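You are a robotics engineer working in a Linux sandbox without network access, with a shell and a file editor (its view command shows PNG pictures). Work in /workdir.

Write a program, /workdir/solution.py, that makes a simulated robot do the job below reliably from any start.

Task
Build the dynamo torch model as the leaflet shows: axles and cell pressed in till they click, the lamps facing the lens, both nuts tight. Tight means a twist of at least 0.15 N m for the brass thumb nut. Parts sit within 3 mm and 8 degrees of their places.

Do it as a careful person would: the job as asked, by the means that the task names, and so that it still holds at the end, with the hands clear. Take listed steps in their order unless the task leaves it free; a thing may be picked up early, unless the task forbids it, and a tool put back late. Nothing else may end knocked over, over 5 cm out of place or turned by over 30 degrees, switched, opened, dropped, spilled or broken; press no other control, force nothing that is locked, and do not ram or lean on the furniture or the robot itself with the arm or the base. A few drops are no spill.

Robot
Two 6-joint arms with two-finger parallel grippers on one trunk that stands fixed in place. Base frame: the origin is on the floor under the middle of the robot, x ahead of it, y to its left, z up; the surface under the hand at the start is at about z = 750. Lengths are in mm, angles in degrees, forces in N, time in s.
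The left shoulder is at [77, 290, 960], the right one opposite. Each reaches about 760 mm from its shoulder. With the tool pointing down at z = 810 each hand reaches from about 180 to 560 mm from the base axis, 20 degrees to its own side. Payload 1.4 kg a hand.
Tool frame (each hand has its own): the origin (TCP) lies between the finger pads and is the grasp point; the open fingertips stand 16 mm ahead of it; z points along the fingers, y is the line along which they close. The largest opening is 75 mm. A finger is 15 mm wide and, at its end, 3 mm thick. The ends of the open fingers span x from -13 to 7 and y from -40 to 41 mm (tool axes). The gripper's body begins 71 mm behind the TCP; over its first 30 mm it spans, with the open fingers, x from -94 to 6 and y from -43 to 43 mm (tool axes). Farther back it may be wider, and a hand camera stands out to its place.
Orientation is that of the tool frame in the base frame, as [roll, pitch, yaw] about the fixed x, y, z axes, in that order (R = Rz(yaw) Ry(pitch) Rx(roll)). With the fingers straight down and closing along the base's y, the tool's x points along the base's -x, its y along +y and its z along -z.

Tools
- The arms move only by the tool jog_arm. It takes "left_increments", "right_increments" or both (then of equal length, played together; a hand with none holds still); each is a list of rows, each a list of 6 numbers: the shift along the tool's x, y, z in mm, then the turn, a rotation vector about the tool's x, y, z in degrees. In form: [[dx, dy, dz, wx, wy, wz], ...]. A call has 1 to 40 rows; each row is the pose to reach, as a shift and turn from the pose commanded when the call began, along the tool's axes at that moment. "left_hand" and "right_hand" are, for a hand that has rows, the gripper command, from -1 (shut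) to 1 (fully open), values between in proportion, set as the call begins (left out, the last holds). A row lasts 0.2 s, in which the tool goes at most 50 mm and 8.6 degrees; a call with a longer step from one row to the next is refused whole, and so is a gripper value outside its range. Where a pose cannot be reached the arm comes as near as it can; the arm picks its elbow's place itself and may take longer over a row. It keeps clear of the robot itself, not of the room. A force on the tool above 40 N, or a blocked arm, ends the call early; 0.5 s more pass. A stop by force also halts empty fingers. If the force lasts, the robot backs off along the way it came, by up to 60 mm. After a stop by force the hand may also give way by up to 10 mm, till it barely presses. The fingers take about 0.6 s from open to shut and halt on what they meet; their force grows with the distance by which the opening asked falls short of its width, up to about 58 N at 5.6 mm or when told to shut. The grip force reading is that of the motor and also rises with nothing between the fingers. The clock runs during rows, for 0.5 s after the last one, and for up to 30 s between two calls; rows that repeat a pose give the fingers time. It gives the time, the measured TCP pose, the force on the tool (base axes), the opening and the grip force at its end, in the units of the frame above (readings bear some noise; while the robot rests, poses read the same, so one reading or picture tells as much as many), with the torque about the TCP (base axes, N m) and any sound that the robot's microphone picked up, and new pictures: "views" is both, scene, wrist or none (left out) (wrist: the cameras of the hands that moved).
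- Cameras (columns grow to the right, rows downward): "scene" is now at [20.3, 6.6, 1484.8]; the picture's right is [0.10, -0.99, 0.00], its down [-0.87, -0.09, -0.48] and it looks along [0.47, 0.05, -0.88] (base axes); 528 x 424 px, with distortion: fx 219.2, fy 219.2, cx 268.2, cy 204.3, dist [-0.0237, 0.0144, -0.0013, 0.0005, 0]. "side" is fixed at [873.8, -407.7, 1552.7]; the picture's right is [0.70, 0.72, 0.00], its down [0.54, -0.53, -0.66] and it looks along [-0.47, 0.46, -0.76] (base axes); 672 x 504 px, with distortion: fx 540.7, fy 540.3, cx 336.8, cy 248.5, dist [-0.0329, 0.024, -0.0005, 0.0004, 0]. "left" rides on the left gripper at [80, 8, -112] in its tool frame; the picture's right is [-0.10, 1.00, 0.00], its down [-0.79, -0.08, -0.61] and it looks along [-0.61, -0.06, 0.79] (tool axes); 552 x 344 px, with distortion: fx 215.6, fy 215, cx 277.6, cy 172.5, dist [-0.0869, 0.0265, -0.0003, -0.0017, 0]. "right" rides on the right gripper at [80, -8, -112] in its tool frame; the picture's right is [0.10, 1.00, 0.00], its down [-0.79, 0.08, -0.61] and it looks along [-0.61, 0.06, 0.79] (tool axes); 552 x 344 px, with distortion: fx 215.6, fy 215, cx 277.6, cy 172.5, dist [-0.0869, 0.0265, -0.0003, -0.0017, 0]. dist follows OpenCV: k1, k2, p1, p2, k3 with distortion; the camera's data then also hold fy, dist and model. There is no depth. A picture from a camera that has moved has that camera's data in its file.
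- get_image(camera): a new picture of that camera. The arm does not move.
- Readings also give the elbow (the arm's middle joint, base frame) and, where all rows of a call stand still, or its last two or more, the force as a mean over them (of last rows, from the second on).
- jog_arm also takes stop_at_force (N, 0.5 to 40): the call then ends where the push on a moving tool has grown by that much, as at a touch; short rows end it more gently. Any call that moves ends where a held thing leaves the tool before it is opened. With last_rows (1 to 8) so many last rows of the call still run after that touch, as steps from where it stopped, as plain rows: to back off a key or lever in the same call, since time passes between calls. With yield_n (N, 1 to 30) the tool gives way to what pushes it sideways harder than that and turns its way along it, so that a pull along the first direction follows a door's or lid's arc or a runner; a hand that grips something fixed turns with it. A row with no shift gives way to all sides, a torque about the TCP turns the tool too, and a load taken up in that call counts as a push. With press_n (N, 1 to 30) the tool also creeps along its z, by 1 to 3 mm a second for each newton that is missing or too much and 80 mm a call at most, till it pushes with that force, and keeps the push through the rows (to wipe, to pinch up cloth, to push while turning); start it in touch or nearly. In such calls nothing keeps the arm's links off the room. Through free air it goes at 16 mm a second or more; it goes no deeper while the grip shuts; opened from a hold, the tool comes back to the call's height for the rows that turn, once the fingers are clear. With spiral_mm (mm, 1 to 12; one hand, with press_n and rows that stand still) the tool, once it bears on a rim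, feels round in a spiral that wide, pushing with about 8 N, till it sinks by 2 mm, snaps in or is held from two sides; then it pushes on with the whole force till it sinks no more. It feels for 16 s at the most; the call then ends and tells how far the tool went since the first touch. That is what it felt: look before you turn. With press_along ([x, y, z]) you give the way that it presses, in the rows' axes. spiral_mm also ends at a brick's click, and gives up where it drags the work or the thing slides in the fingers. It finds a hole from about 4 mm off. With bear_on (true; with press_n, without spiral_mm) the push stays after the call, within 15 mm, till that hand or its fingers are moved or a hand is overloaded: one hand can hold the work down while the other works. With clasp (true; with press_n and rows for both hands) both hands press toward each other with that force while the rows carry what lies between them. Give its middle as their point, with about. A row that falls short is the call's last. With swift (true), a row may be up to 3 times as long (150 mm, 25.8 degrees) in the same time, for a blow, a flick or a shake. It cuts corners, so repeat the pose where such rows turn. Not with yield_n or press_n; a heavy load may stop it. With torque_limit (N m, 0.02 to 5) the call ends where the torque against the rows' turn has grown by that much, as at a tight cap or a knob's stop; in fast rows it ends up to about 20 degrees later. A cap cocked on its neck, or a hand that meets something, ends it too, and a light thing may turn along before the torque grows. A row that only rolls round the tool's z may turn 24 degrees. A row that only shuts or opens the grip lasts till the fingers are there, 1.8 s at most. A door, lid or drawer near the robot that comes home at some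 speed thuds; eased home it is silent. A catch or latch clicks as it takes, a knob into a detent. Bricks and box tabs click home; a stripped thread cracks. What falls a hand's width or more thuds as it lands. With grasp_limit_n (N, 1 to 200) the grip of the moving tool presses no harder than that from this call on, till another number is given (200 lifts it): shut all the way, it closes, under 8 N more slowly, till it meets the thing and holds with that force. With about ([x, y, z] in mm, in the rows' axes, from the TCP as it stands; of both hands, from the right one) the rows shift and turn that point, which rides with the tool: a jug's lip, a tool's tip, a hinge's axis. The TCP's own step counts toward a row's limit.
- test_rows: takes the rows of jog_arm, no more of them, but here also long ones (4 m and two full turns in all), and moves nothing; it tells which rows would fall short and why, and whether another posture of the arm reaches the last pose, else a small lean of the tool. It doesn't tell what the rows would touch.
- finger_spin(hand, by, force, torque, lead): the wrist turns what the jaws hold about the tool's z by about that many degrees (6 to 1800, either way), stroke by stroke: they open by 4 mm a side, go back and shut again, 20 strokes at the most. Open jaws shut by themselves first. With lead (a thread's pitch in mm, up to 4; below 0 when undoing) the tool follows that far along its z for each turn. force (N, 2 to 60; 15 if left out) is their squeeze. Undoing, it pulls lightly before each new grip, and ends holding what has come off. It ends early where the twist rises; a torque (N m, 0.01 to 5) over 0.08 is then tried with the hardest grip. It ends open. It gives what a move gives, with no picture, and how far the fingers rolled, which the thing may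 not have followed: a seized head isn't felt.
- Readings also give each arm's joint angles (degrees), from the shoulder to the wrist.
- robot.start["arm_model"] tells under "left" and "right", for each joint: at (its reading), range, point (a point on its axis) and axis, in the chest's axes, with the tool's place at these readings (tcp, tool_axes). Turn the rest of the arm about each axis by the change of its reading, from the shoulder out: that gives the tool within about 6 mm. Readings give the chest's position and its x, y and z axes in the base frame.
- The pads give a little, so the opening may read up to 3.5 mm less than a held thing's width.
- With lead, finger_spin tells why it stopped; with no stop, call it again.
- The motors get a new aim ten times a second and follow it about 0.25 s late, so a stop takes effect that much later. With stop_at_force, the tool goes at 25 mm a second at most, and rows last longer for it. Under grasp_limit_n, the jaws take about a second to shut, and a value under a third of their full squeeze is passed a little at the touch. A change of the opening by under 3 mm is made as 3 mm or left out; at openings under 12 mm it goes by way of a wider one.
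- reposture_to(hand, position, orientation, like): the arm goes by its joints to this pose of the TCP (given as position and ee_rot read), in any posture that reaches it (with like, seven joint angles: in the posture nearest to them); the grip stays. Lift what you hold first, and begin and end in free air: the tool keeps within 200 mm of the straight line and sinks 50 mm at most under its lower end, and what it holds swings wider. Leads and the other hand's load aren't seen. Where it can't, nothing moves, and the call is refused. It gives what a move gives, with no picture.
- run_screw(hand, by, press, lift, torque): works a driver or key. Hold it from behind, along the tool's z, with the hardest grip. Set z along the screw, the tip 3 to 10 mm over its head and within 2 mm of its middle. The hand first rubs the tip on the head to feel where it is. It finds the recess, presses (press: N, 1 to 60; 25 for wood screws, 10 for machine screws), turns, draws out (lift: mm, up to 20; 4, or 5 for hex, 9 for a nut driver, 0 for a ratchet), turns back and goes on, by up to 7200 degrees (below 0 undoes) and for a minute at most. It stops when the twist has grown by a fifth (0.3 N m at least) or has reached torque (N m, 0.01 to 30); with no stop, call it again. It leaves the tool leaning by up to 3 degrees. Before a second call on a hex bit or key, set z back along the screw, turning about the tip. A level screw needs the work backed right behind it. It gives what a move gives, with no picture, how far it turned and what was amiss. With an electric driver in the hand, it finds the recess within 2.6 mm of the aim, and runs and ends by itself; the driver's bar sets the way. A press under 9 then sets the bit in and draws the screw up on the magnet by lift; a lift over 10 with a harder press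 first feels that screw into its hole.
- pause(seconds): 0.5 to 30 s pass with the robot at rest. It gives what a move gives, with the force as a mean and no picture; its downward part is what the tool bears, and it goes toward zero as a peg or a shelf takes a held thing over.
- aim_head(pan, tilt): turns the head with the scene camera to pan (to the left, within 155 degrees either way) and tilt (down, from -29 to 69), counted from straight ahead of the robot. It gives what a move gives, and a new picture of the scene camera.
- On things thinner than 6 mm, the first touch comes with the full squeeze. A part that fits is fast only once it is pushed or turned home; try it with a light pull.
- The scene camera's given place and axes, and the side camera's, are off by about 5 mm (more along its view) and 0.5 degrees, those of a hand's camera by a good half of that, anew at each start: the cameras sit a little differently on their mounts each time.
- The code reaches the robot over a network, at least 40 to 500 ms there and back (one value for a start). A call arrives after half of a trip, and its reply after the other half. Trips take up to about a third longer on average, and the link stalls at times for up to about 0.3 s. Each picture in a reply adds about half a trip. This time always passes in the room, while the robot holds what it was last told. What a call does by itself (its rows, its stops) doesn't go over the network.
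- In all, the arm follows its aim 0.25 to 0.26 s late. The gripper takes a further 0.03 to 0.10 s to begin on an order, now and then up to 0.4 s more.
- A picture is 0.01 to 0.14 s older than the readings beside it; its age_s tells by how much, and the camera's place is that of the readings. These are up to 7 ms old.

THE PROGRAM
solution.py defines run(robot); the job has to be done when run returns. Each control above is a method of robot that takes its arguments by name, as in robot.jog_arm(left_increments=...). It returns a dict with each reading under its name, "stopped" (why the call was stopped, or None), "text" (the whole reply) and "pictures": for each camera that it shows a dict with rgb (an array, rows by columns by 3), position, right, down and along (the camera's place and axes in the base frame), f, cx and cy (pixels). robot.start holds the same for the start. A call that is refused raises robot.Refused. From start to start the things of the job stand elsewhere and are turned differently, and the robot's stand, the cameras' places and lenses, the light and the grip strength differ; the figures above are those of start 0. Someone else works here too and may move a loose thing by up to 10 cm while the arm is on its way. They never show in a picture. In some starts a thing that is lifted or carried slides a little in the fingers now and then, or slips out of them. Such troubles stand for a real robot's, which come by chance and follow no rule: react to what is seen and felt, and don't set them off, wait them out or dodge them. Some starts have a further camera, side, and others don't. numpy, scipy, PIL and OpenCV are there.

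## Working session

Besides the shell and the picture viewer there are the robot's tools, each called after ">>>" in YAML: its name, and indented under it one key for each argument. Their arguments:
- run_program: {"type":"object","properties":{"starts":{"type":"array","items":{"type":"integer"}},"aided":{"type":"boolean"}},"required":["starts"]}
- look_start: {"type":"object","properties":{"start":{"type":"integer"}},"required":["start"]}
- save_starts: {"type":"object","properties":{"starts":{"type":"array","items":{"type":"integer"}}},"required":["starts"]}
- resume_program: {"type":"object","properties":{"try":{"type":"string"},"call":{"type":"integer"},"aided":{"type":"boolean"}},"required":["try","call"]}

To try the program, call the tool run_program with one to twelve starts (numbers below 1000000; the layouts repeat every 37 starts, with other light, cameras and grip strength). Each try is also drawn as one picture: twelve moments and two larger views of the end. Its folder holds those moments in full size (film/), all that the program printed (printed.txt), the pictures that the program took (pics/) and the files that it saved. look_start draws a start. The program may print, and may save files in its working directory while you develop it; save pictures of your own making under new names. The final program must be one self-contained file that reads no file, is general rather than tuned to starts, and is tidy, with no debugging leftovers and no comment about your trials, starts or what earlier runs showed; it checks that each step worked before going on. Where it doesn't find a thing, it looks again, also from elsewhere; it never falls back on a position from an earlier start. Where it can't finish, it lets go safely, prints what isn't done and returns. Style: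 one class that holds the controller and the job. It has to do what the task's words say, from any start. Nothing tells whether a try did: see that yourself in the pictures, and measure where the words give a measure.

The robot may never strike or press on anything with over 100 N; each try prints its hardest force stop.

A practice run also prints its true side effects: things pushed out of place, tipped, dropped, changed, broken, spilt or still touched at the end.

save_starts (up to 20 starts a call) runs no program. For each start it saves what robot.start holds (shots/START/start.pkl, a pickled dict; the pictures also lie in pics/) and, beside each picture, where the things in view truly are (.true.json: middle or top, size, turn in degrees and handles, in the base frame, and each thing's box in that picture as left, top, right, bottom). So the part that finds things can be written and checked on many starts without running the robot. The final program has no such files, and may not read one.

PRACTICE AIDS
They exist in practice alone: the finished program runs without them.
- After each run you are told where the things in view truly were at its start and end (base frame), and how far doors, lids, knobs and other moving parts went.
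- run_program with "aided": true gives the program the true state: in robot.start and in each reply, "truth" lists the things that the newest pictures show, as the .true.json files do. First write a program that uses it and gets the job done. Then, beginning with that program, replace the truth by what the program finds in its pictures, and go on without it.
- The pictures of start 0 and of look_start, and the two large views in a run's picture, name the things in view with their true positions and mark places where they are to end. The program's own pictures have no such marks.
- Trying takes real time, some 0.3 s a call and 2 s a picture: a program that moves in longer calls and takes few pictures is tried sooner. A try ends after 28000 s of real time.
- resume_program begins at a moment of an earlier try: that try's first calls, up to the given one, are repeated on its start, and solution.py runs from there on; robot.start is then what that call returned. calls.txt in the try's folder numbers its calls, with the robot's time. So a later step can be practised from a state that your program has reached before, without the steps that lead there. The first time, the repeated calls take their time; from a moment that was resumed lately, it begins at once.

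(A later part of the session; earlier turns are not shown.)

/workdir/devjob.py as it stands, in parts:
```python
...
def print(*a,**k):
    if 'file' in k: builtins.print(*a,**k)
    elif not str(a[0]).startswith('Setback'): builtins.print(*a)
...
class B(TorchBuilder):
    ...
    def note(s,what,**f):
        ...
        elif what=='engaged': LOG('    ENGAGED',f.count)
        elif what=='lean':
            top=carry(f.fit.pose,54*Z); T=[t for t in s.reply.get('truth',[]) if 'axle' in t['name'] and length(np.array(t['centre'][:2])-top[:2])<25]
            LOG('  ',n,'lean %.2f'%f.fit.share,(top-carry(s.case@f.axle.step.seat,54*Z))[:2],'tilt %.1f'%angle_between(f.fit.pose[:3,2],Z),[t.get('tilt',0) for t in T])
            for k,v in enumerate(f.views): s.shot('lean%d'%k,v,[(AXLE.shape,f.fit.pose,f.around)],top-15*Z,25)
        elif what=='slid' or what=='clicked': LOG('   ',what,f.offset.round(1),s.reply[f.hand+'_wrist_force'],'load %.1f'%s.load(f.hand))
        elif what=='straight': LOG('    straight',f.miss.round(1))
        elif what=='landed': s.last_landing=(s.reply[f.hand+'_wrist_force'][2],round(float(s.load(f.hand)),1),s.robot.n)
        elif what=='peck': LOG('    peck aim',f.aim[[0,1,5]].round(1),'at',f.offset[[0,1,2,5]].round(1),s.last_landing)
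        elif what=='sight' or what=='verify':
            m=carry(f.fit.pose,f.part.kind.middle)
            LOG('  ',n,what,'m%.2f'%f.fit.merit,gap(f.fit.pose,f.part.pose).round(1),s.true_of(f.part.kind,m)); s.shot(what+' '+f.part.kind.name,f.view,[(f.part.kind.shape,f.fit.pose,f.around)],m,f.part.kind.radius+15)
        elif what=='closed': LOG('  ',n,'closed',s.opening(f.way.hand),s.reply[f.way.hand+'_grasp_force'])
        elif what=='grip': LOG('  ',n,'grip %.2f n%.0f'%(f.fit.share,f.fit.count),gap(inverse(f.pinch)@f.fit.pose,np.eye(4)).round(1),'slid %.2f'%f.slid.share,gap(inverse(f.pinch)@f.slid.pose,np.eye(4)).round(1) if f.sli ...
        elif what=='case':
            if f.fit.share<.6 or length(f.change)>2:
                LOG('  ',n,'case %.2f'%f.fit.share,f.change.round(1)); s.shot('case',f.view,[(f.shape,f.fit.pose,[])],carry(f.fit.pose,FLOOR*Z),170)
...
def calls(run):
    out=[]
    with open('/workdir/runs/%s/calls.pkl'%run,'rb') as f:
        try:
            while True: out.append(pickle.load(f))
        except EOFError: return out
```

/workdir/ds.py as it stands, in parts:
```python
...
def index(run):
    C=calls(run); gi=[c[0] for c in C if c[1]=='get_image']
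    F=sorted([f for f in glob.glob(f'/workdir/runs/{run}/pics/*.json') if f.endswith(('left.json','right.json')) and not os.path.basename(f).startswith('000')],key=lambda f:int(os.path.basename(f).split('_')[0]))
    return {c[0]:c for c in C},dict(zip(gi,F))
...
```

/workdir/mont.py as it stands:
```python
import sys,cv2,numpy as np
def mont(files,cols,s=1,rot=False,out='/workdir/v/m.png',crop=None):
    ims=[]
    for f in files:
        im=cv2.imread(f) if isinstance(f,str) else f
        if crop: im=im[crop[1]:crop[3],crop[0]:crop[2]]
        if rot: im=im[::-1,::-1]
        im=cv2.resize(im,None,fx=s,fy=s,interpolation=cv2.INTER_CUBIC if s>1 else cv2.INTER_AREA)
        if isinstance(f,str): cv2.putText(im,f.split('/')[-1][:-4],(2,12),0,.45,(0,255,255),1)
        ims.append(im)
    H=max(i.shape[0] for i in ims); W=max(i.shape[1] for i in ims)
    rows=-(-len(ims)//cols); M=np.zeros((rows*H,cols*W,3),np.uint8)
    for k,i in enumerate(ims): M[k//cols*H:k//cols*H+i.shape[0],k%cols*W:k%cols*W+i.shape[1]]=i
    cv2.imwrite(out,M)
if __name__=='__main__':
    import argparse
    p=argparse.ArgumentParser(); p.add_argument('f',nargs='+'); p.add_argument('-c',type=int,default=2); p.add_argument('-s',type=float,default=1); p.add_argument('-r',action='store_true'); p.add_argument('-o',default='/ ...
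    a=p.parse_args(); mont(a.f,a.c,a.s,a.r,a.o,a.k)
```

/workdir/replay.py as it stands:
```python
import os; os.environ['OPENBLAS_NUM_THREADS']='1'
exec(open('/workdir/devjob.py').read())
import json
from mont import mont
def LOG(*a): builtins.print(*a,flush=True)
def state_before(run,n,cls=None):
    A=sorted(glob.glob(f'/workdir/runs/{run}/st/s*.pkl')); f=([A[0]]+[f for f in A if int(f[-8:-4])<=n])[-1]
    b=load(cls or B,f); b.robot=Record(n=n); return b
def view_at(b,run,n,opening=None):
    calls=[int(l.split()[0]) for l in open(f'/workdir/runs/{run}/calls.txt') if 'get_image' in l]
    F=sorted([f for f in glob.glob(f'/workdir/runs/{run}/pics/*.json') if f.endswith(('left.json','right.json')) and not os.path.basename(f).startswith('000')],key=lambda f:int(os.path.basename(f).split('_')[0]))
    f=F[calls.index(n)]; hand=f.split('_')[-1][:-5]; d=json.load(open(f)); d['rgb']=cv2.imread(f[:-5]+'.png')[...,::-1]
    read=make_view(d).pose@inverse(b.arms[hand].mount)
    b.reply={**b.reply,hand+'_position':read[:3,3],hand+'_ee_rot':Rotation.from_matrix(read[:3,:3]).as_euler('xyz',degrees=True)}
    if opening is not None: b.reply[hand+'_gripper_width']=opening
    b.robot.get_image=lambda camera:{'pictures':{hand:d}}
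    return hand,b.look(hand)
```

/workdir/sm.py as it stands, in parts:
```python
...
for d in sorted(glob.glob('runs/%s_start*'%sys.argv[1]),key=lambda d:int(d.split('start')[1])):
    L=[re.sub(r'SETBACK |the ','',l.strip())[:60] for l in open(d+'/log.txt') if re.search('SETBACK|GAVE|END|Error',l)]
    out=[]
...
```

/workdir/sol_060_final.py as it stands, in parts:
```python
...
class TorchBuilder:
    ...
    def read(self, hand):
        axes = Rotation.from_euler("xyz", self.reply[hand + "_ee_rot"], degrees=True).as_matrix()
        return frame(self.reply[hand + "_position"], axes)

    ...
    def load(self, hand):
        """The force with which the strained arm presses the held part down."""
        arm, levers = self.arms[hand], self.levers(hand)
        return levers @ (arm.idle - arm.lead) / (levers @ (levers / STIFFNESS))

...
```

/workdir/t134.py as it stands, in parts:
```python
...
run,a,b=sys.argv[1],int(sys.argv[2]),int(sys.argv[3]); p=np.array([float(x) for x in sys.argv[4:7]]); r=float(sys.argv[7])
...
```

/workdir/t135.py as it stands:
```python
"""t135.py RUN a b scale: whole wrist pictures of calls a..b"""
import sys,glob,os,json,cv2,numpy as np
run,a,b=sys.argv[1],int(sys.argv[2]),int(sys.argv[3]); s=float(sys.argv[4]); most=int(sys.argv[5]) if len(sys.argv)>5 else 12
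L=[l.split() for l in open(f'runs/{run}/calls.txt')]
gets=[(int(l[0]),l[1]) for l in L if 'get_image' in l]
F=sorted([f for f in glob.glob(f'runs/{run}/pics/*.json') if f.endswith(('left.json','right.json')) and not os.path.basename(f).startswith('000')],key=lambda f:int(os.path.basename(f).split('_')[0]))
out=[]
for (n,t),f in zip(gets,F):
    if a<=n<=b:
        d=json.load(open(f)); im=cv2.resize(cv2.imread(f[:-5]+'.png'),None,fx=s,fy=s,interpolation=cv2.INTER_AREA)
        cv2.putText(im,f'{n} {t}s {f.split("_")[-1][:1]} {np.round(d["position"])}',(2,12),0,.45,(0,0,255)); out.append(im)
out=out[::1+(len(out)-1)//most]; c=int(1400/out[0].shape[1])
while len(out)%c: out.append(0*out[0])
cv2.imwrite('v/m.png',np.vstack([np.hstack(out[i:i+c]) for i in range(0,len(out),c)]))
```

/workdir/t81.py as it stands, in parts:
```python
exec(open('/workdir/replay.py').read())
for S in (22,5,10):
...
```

View /workdir/runs/060_start217/film.png

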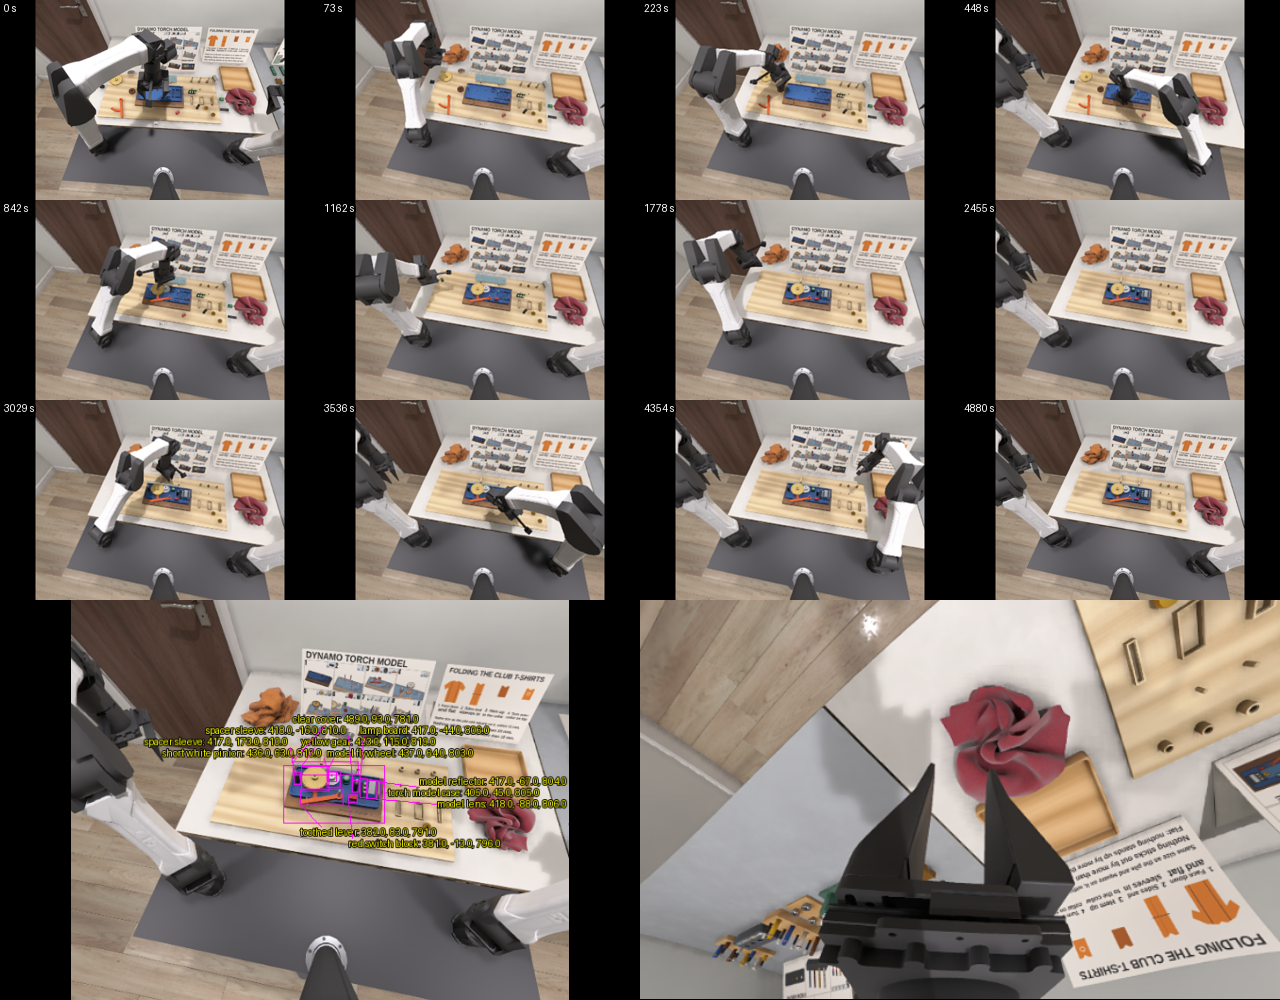

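View /workdir/runs/060_start220/film.png

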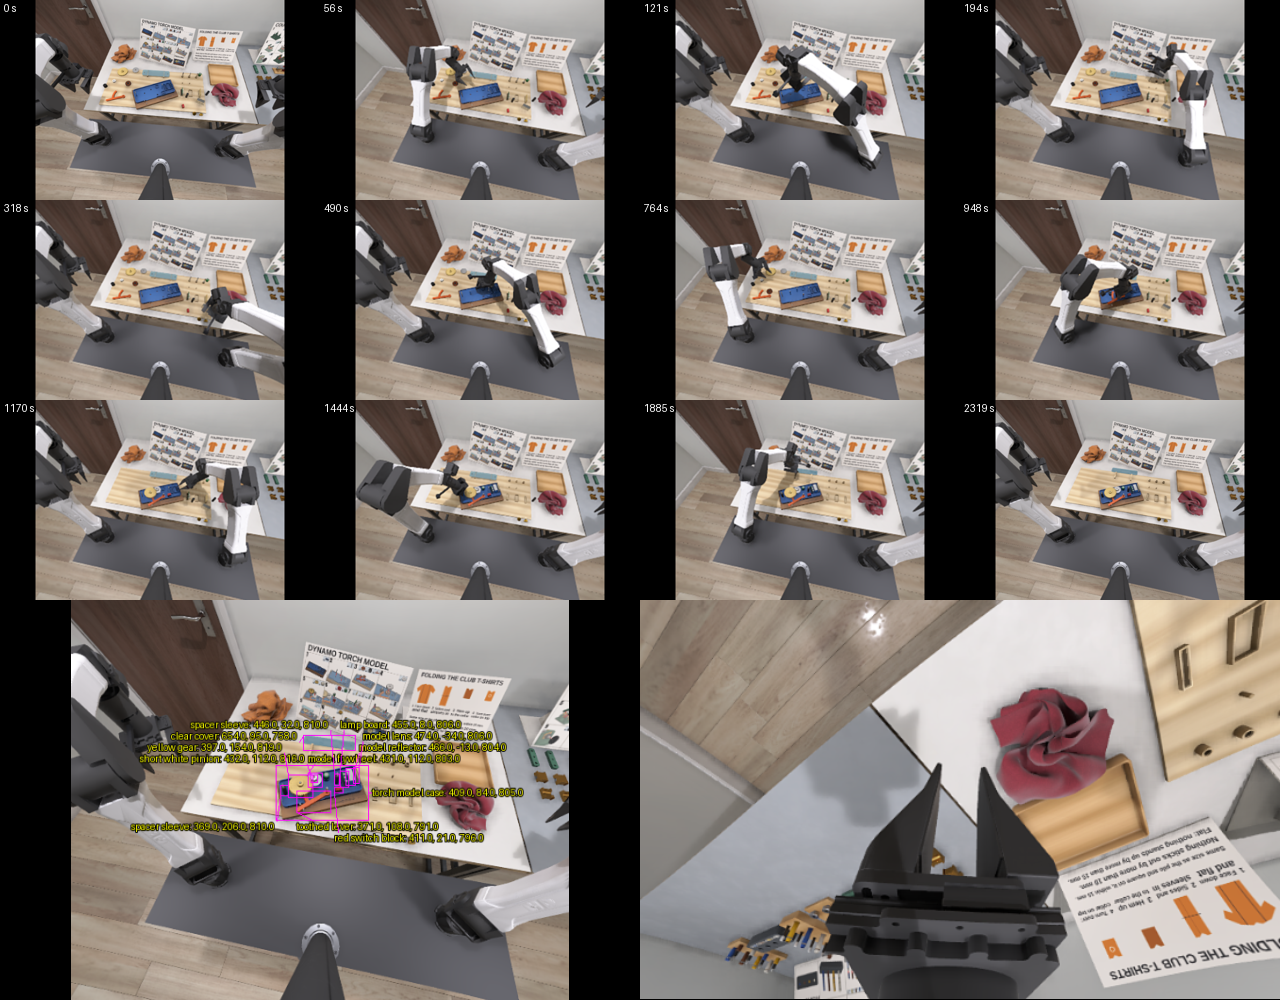

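```bash
cd /workdir && awk '$2>1590 && $2<1662' runs/060_start220/calls.txt | tr '\n' ';'; echo; awk '$2>1630 && $2<1700' runs/060_start217/calls.txt | tr '\n' ';'; a=$(awk '$2>1600{print $1; exit}' runs/060_start220/calls.txt); b=$(awk '$2>1662{print $1; exit}' runs/060_start220/calls.txt); python t135.py 060_start220 $a $b 0.84 9; cp v/m.png v/a.png; a=$(awk '$2>1640{print $1; exit}' runs/060_start217/calls.txt);  python t134.py 060_start217 $a $((a+330)) 489 93 781 130
```

```text
1043 1590.1 s jog_arm;1044 1592.0 s jog_arm;1045 1592.2 s get_image;1046 1594.9 s jog_arm;1047 1595.1 s get_image;1048 1597.7 s jog_arm;1049 1597.9 s get_image;1050 1600.7 s jog_arm;1051 1600.9 s get_image;1052 1611.8 s jog_arm;1053 1613.0 s jog_arm;1054 1617.7 s jog_arm;1055 1617.9 s get_image;1056 1619.3 s jog_arm;1057 1620.2 s jog_arm;1058 1621.9 s jog_arm;1059 1622.8 s jog_arm;1060 1623.8 s jog_arm;1061 1624.7 s jog_arm;1062 1625.6 s jog_arm;1063 1626.9 s jog_arm;1064 1628.2 s jog_arm;1065 1629.8 s jog_arm;1066 1630.9 s jog_arm;1067 1631.8 s jog_arm;1068 1633.4 s jog_arm;1069 1635.2 s jog_arm;1070 1635.3 s get_image;1071 1638.6 s jog_arm;1072 1638.8 s get_image;1073 1643.4 s jog_arm;1074 1643.6 s get_image;1075 1646.3 s jog_arm;1076 1647.8 s jog_arm;1077 1649.5 s jog_arm;1078 1651.7 s jog_arm;1079 1651.9 s get_image;1080 1657.5 s jog_arm;1081 1657.7 s get_image;1082 1659.9 s jog_arm;1083 1660.1 s get_image;1084 1661.8 s jog_arm;
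1128 1630.2 s jog_arm;1129 1631.3 s jog_arm;1130 1632.3 s jog_arm;1131 1633.3 s jog_arm;1132 1634.3 s jog_arm;1133 1635.4 s jog_arm;1134 1636.4 s jog_arm;1135 1637.4 s jog_arm;1136 1637.5 s get_image;1137 1638.8 s jog_arm;1138 1639.9 s jog_arm;1139 1640.9 s jog_arm;1140 1641.9 s jog_arm;1141 1642.9 s jog_arm;1142 1644.0 s jog_arm;1143 1645.0 s jog_arm;1144 1646.0 s jog_arm;1145 1647.0 s jog_arm;1146 1648.1 s jog_arm;1147 1649.1 s jog_arm;1148 1650.2 s jog_arm;1149 1651.2 s jog_arm;1150 1652.2 s jog_arm;1151 1653.3 s jog_arm;1152 1654.3 s jog_arm;1153 1655.3 s jog_arm;1154 1656.4 s jog_arm;1155 1657.4 s jog_arm;1156 1657.9 s jog_arm;1157 1658.9 s jog_arm;1158 1659.9 s jog_arm;1159 1661.3 s jog_arm;1160 1661.5 s get_image;1161 1663.7 s jog_arm;1162 1663.8 s get_image;1163 1666.1 s jog_arm;1164 1666.2 s get_image;1165 1668.5 s jog_arm;1166 1668.5 s get_image;1167 1671.0 s jog_arm;1168 1671.1 s get_image;1169 1673.2 s jog_arm;1170 1673.3 s get_image;1171 1675.0 s jog_arm;1172 1675.1 s get_image;1173 1687.7 s jog_arm;1174 1687.8 s get_image;1175 1690.3 s jog_arm;1176 1690.4 s get_image;1177 1692.3 s jog_arm;1178 1692.4 s get_image;1179 1695.4 s jog_arm;1180 1695.5 s get_image;1181 1698.4 s jog_arm;1182 1698.5 s get_image;
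```

View /workdir/v/a.png

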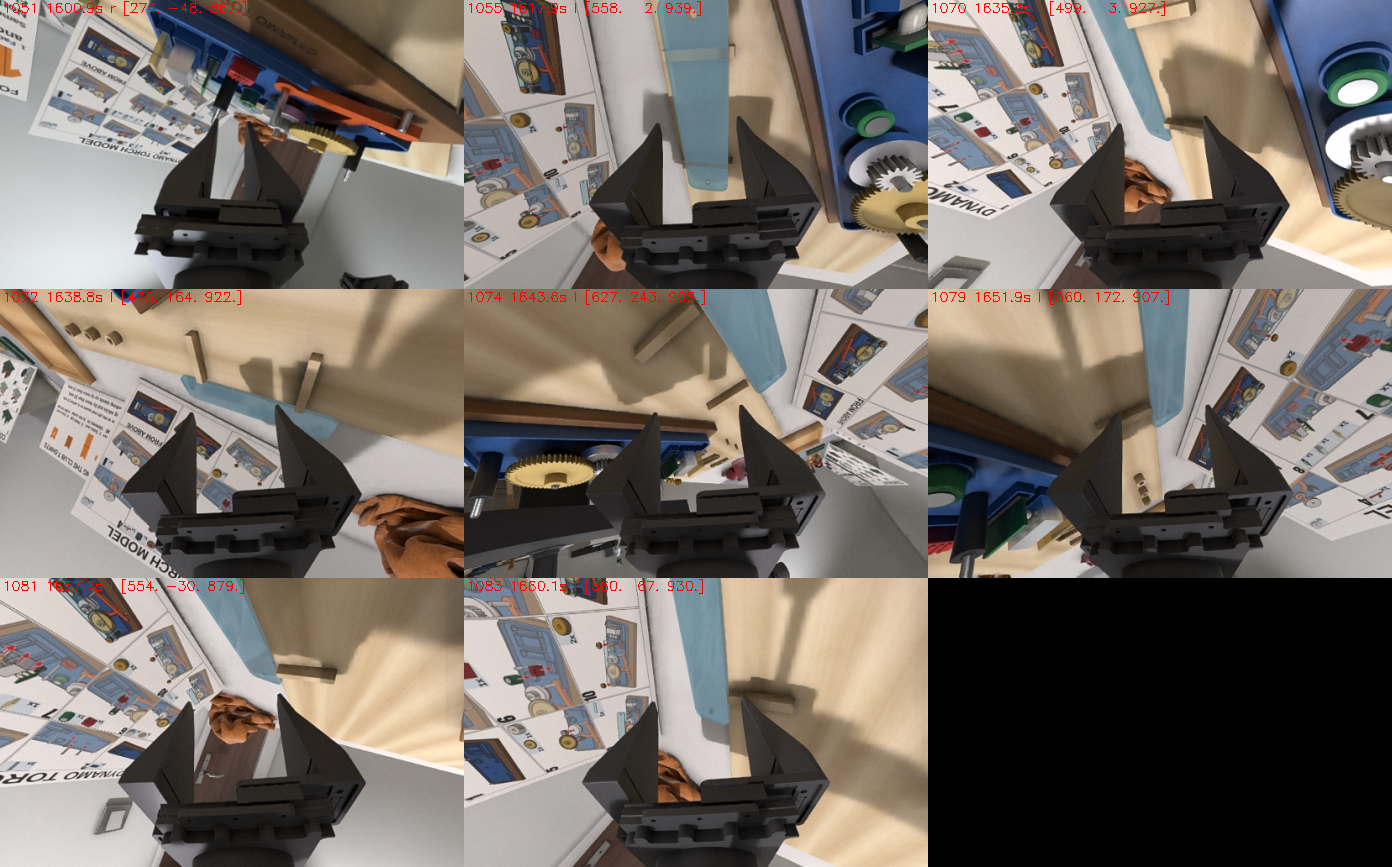

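View /workdir/v/m.png

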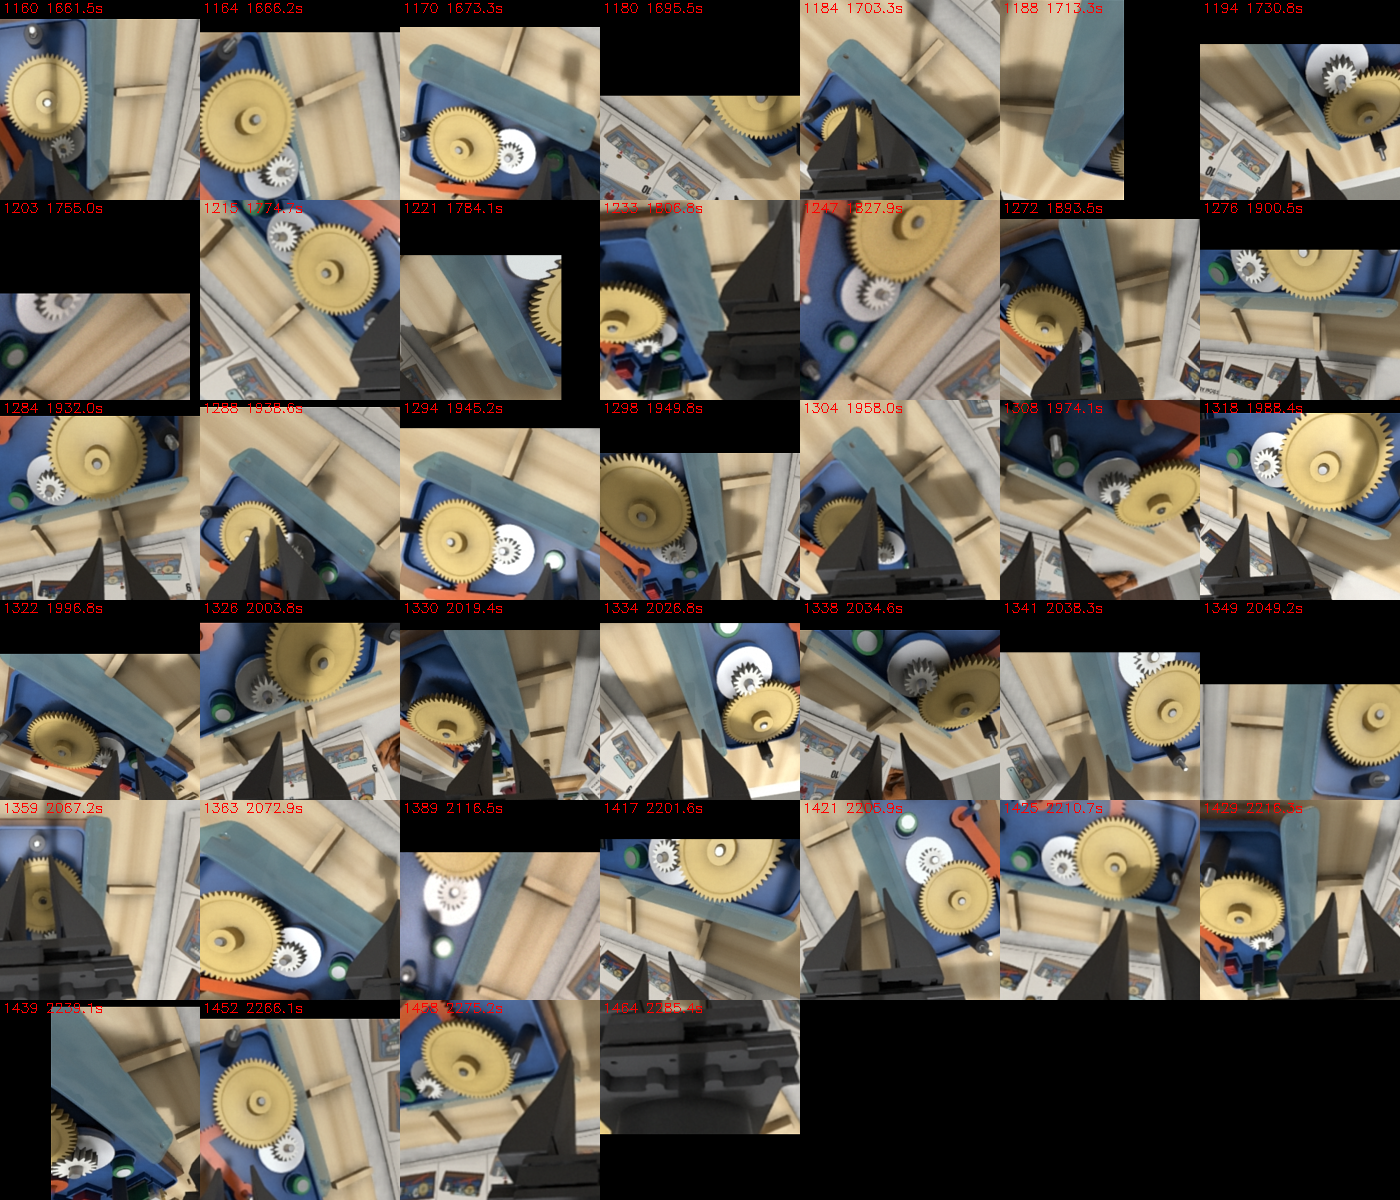

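```bash
cd /workdir && cat > t143.py <<'E'
exec(open('/workdir/replay.py').read())
import re
for run in sorted(glob.glob('runs/04[7-9]_start*')+glob.glob('runs/05[0-68]_start*')):
    if not os.path.exists(run+'/log.txt'): continue
    T=open(run+'/log.txt').read()
    if 'STEP 16' not in T: continue
    S=T[T.index('STEP 16'):]; S=S[:S.index('STEP 17')] if 'STEP 17' in S else S
    P=re.findall(r'PLAN cover (\w+) (\w+).*?merit (\S+) w54 pitch (\S+) -> (\S+) tcp (\[.*?\]) from (\[.*?\])',S)
    print(run[5:],*P[0] if P else '', 'closed',re.findall(r'closed (\S+)',S),'pecks',S.count('peck aim'),[s[:28] for s in re.findall(r'SETBACK (.*)',S)][:3])
E
python t143.py | cut -c1-200; python - <<'E'
import glob,pickle,re,collections
c=collections.Counter()
for f in glob.glob('/workdir/runs/0[45]*/calls.pkl'):
    with open(f,'rb') as h:
        try:
            while True:
                n,k,a,o=pickle.load(h)
                if 'left the tool' in o.get('text',''):
                    rows=a.get('left_increments') or a.get('right_increments'); import numpy as np
                    c[(min(len(rows),6),int(min(np.linalg.norm(np.array(rows)[:,:3],axis=1).max(),60)//20*20))]+=1
        except EOFError: pass
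print(sorted(c.items()))
E
python t135.py 060_start217 1080 1160 0.84 6
```

```text
047_start38 left SEAT 6.4 0 0 [-0.  0. -9.] [487. 147. 778.] closed ['53.2'] pecks 1 []
047_start40 left SEAT 6.2 0 0 [-0.  0. -6.] [493.  94. 779.] closed ['53.4'] pecks 3 []
047_start43 left SEAT 6.1 8 7 [ 1.  0. -9.] [492.  46. 779.] closed ['53.0', '53.4'] pecks 5 ['the cover is no longer where', 'the cover slipped out of the', 'the cover is no longer where']
047_start46 left SEAT 5.9 8 8 [-15.   0.  -3.] [495.  45. 779.] closed ['53.4'] pecks 1 ['the cover is no longer where']
047_start48 left SEAT 5.0 9 10 [ 1. -1. -7.] [595. 147. 779.] closed ['53.4'] pecks 1 []
047_start49 left SEAT 4.8 10 10 [-1.  1. -9.] [599. 149. 778.] closed ['53.5'] pecks 1 []
047_start51 left SEAT 5.9 8 7 [-1.  0. -9.] [547.  96. 779.] closed ['53.2'] pecks 1 []
047_start53 left SEAT 6.3 0 0 [-0.  0. -9.] [539. 198. 778.] closed ['53.4'] pecks 4 []
047_start56 left SEAT 5.0 7 8 [-1.  0. 12.] [538.  52. 774.] closed ['53.2'] pecks 1 []
047_start61 left SEAT 5.9 8 8 [-1.  0. -9.] [541.  88. 778.] closed ['53.4'] pecks 1 []
047_start68 left SEAT 2.6 16 16 [-30.   1.  -9.] [597.  49. 779.] closed ['53.4'] pecks 2 []
047_start69 left SEAT 5.0 8 7 [-1.  0. -7.] [552.  45. 778.] closed ['53.4', '53.2'] pecks 3 ['the cover slipped out of the', 'the left arm was stopped: st']
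050_start100 left SEAT 6.4 0 0 [-0.  0. -7.] [493. 105. 778.] closed ['53.2'] pecks 2 []
050_start101 left SEAT 5.6 8 7 [-1.  0. -9.] [552. 100. 778.] closed ['53.4'] pecks 1 []
050_start102 left SEAT 3.4 15 15 [-30.   0.  -7.] [539. -10. 779.] closed ['53.3'] pecks 4 []
050_start104 left SEAT 6.3 1 0 [-0.  0. -9.] [486. 202. 779.] closed ['53.3'] pecks 1 []
050_start107 left SEAT 6.3 2 0 [-0.  0. -9.] [497. 196. 779.] closed ['53.3'] pecks 2 []
050_start108 left SEAT 4.0 15 15 [-30.   0.  -7.] [534.  -4. 779.] closed ['53.2'] pecks 9 ['the cover did not go in']
050_start109 left SEAT 3.1 10 9 [ 1. -1. -9.] [589. 100. 779.] closed ['53.4'] pecks 1 []
050_start89 left SEAT 6.2 1 0 [ 0.  0. 10.] [490. 106. 774.] closed ['53.2'] pecks 1 []
050_start92 left SEAT 5.8 8 7 [-1.  0. -9.] [543.  89. 779.] closed ['53.4'] pecks 1 []
050_start94 left SEAT 4.2 23 23 [ 4. -1. -8.] [601. 148. 778.] closed ['53.6'] pecks 1 ['the cover is no longer where']
050_start95 left SEAT 6.3 0 0 [-0.  0. -9.] [549. 147. 778.] closed ['53.3'] pecks 1 []
050_start99 left SEAT 6.3 2 0 [-0.  0. -9.] [485. 153. 779.] closed ['53.2'] pecks 2 []
054_start111 left SEAT 4.4 16 16 [-16.   1.  -9.] [596.  89. 778.] closed ['53.5'] pecks 6 []
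054_start115 left SEAT 3.2 23 23 [-18.   1.  -6.] [596.  37. 780.] closed ['53.5'] pecks 1 []
054_start116 left SEAT 4.6 23 23 [ 4. -1. -8.] [592. 133. 778.] closed ['53.9'] pecks 1 []
054_start118 left SEAT 6.0 8 8 [ 1.  0. -5.] [503.  47. 779.] closed ['53.2'] pecks 2 ['the cover is no longer where', 'the cover is no longer where']
054_start119 left SEAT 4.6 16 16 [16. -1. -7.] [596.  90. 779.] closed ['53.6'] pecks 7 []
054_start121 left SEAT 6.3 2 0 [-0.  0. -9.] [494. 153. 779.] closed ['53.4'] pecks 1 []
054_start124 left SEAT 6.3 7 7 [-1.  0. -9.] [532. 137. 779.] closed ['53.3'] pecks 18 ['the cover did not go in', 'the cover did not go in']
054_start128 left SEAT 5.8 7 7 [-1.  0. -7.] [537. 100. 778.] closed ['53.4', '53.6'] pecks 5 ['the cover slipped out of the']
054_start133 left SEAT 3.2 17 16 [-31.   1. -11.] [585.  42. 779.] closed ['53.3'] pecks 3 []
054_start134 left SEAT 4.9 16 16 [-3.  1. -9.] [595. 155. 779.] closed ['53.6'] pecks 17 ['the cover did not go in', 'the cover did not go in']
054_start140 left SEAT 6.3 1 0 [-0.  0. -9.] [493. 150. 779.] closed ['53.1'] pecks 1 []
054_start147 left SEAT 6.3 8 7 [-1.  0. -9.] [545. 148. 779.] closed ['53.2'] pecks 1 []
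056_start148 left SEAT 3.8 17 16 [-16.   1.  -9.] [589. 102. 778.] closed ['53.6'] pecks 4 []
056_start152 left SEAT 2.8 24 23 [-18.   1.  -6.] [601.  52. 780.] closed ['54.0'] pecks 1 []
056_start154 left SEAT 5.4 7 7 [15.  0. -7.] [496.  45. 780.] closed ['53.3'] pecks 1 ['the cover is no longer where']
056_start157 left SEAT 5.3 8 8 [-15.   0.  -3.] [493.  48. 779.] closed ['53.5'] pecks 1 []
056_start161 left SEAT 6.3 7 7 [-1.  0. -9.] [525. 134. 778.] closed ['53.2'] pecks 5 []
056_start164 left SEAT 6.3 7 7 [-1.  0. -9.] [549. 194. 780.] closed ['53.4'] pecks 1 []
056_start165 left SEAT 5.9 8 8 [-1.  0. -9.] [549. 111. 779.] closed ['53.4'] pecks 1 []
056_start167 left SEAT 4.9 7 8 [ 1. -0. -7.] [547.  46. 778.] closed ['53.4'] pecks 4 []
056_start172 left SEAT 5.6 22 22 [-3.  0. -5.] [534.  90. 779.] closed ['53.6'] pecks 1 []
056_start177 left SEAT 6.3 0 0 [-0.  0. -9.] [492. 139. 778.] closed ['53.4'] pecks 1 []
056_start179 left SEAT 2.0 23 23 [ 32.  -1. -10.] [591.  48. 779.] closed ['53.3'] pecks 1 []
056_start180 left SEAT 4.9 7 8 [ 1. -0. -7.] [539.  41. 779.] closed ['53.4'] pecks 1 []
058_start207 left SEAT 2.7 16 16 [-30.   1.  -7.] [588.  48. 780.] closed ['53.3'] pecks 3 []
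[((2, 0), 3), ((4, 20), 7), ((6, 60), 23)]
```

View /workdir/v/m.png

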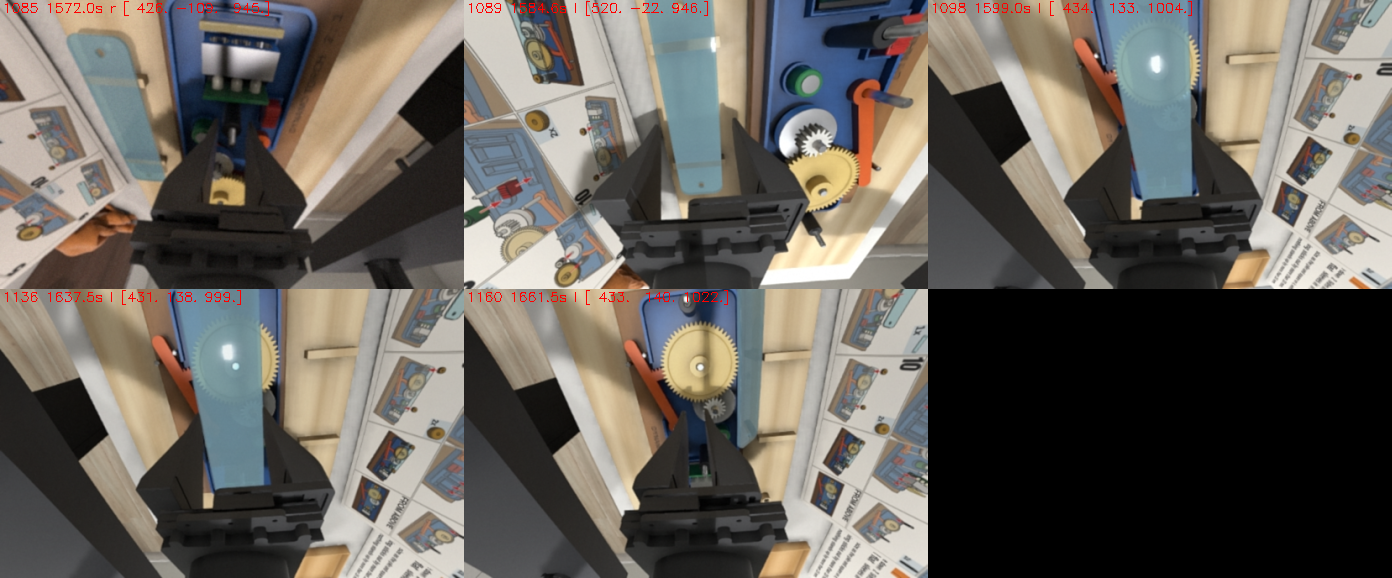

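```bash
cd /workdir && c(){ awk -v t=$2 '$2>t{print $1; exit}' runs/060_start$1/calls.txt; }; python t134.py 060_start219 $(c 219 620) $(c 219 900) 387 -14 820 55; cp v/m.png v/a.png;  python t134.py 060_start222 $(c 222 2380) $(c 222 2900) 466 222 820 60; cp v/m.png v/b.png; python t134.py 060_start222 $(c 222 2380) $(c 222 2900) 465 33 820 60; python -c "
import cv2,numpy as np
cv2.imwrite('v/m.png',np.vstack([cv2.imread('v/b.png'),cv2.imread('v/m.png')]))"
```

```text
(no output)
```

View /workdir/v/a.png

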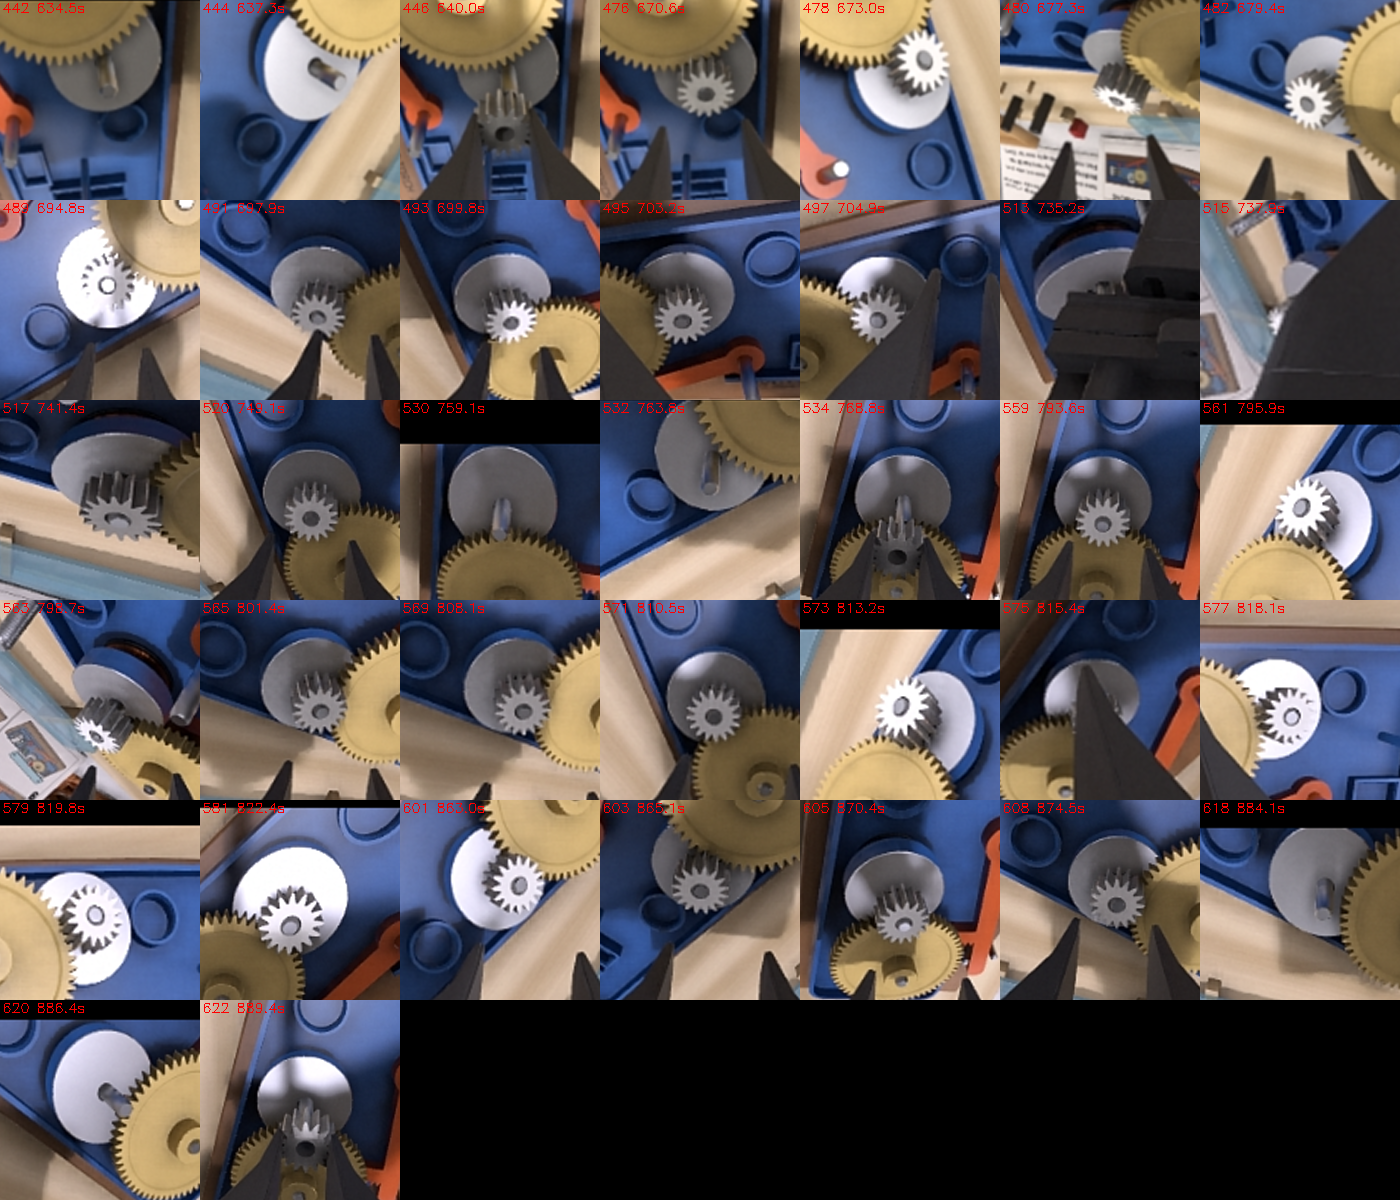

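>>> save_starts:
  starts: [217,219,220,222]

```text
shots/217: start.pkl, pics/000_scene.true.json, pics/000_right.true.json, pics/000_left.true.json, pics/000_side.true.json
shots/219: start.pkl, pics/000_scene.true.json, pics/000_right.true.json, pics/000_left.true.json, pics/000_side.true.json
shots/220: start.pkl, pics/000_scene.true.json, pics/000_right.true.json, pics/000_left.true.json, pics/000_side.true.json
shots/222: start.pkl, pics/000_scene.true.json, pics/000_right.true.json, pics/000_left.true.json, pics/000_side.true.json
```

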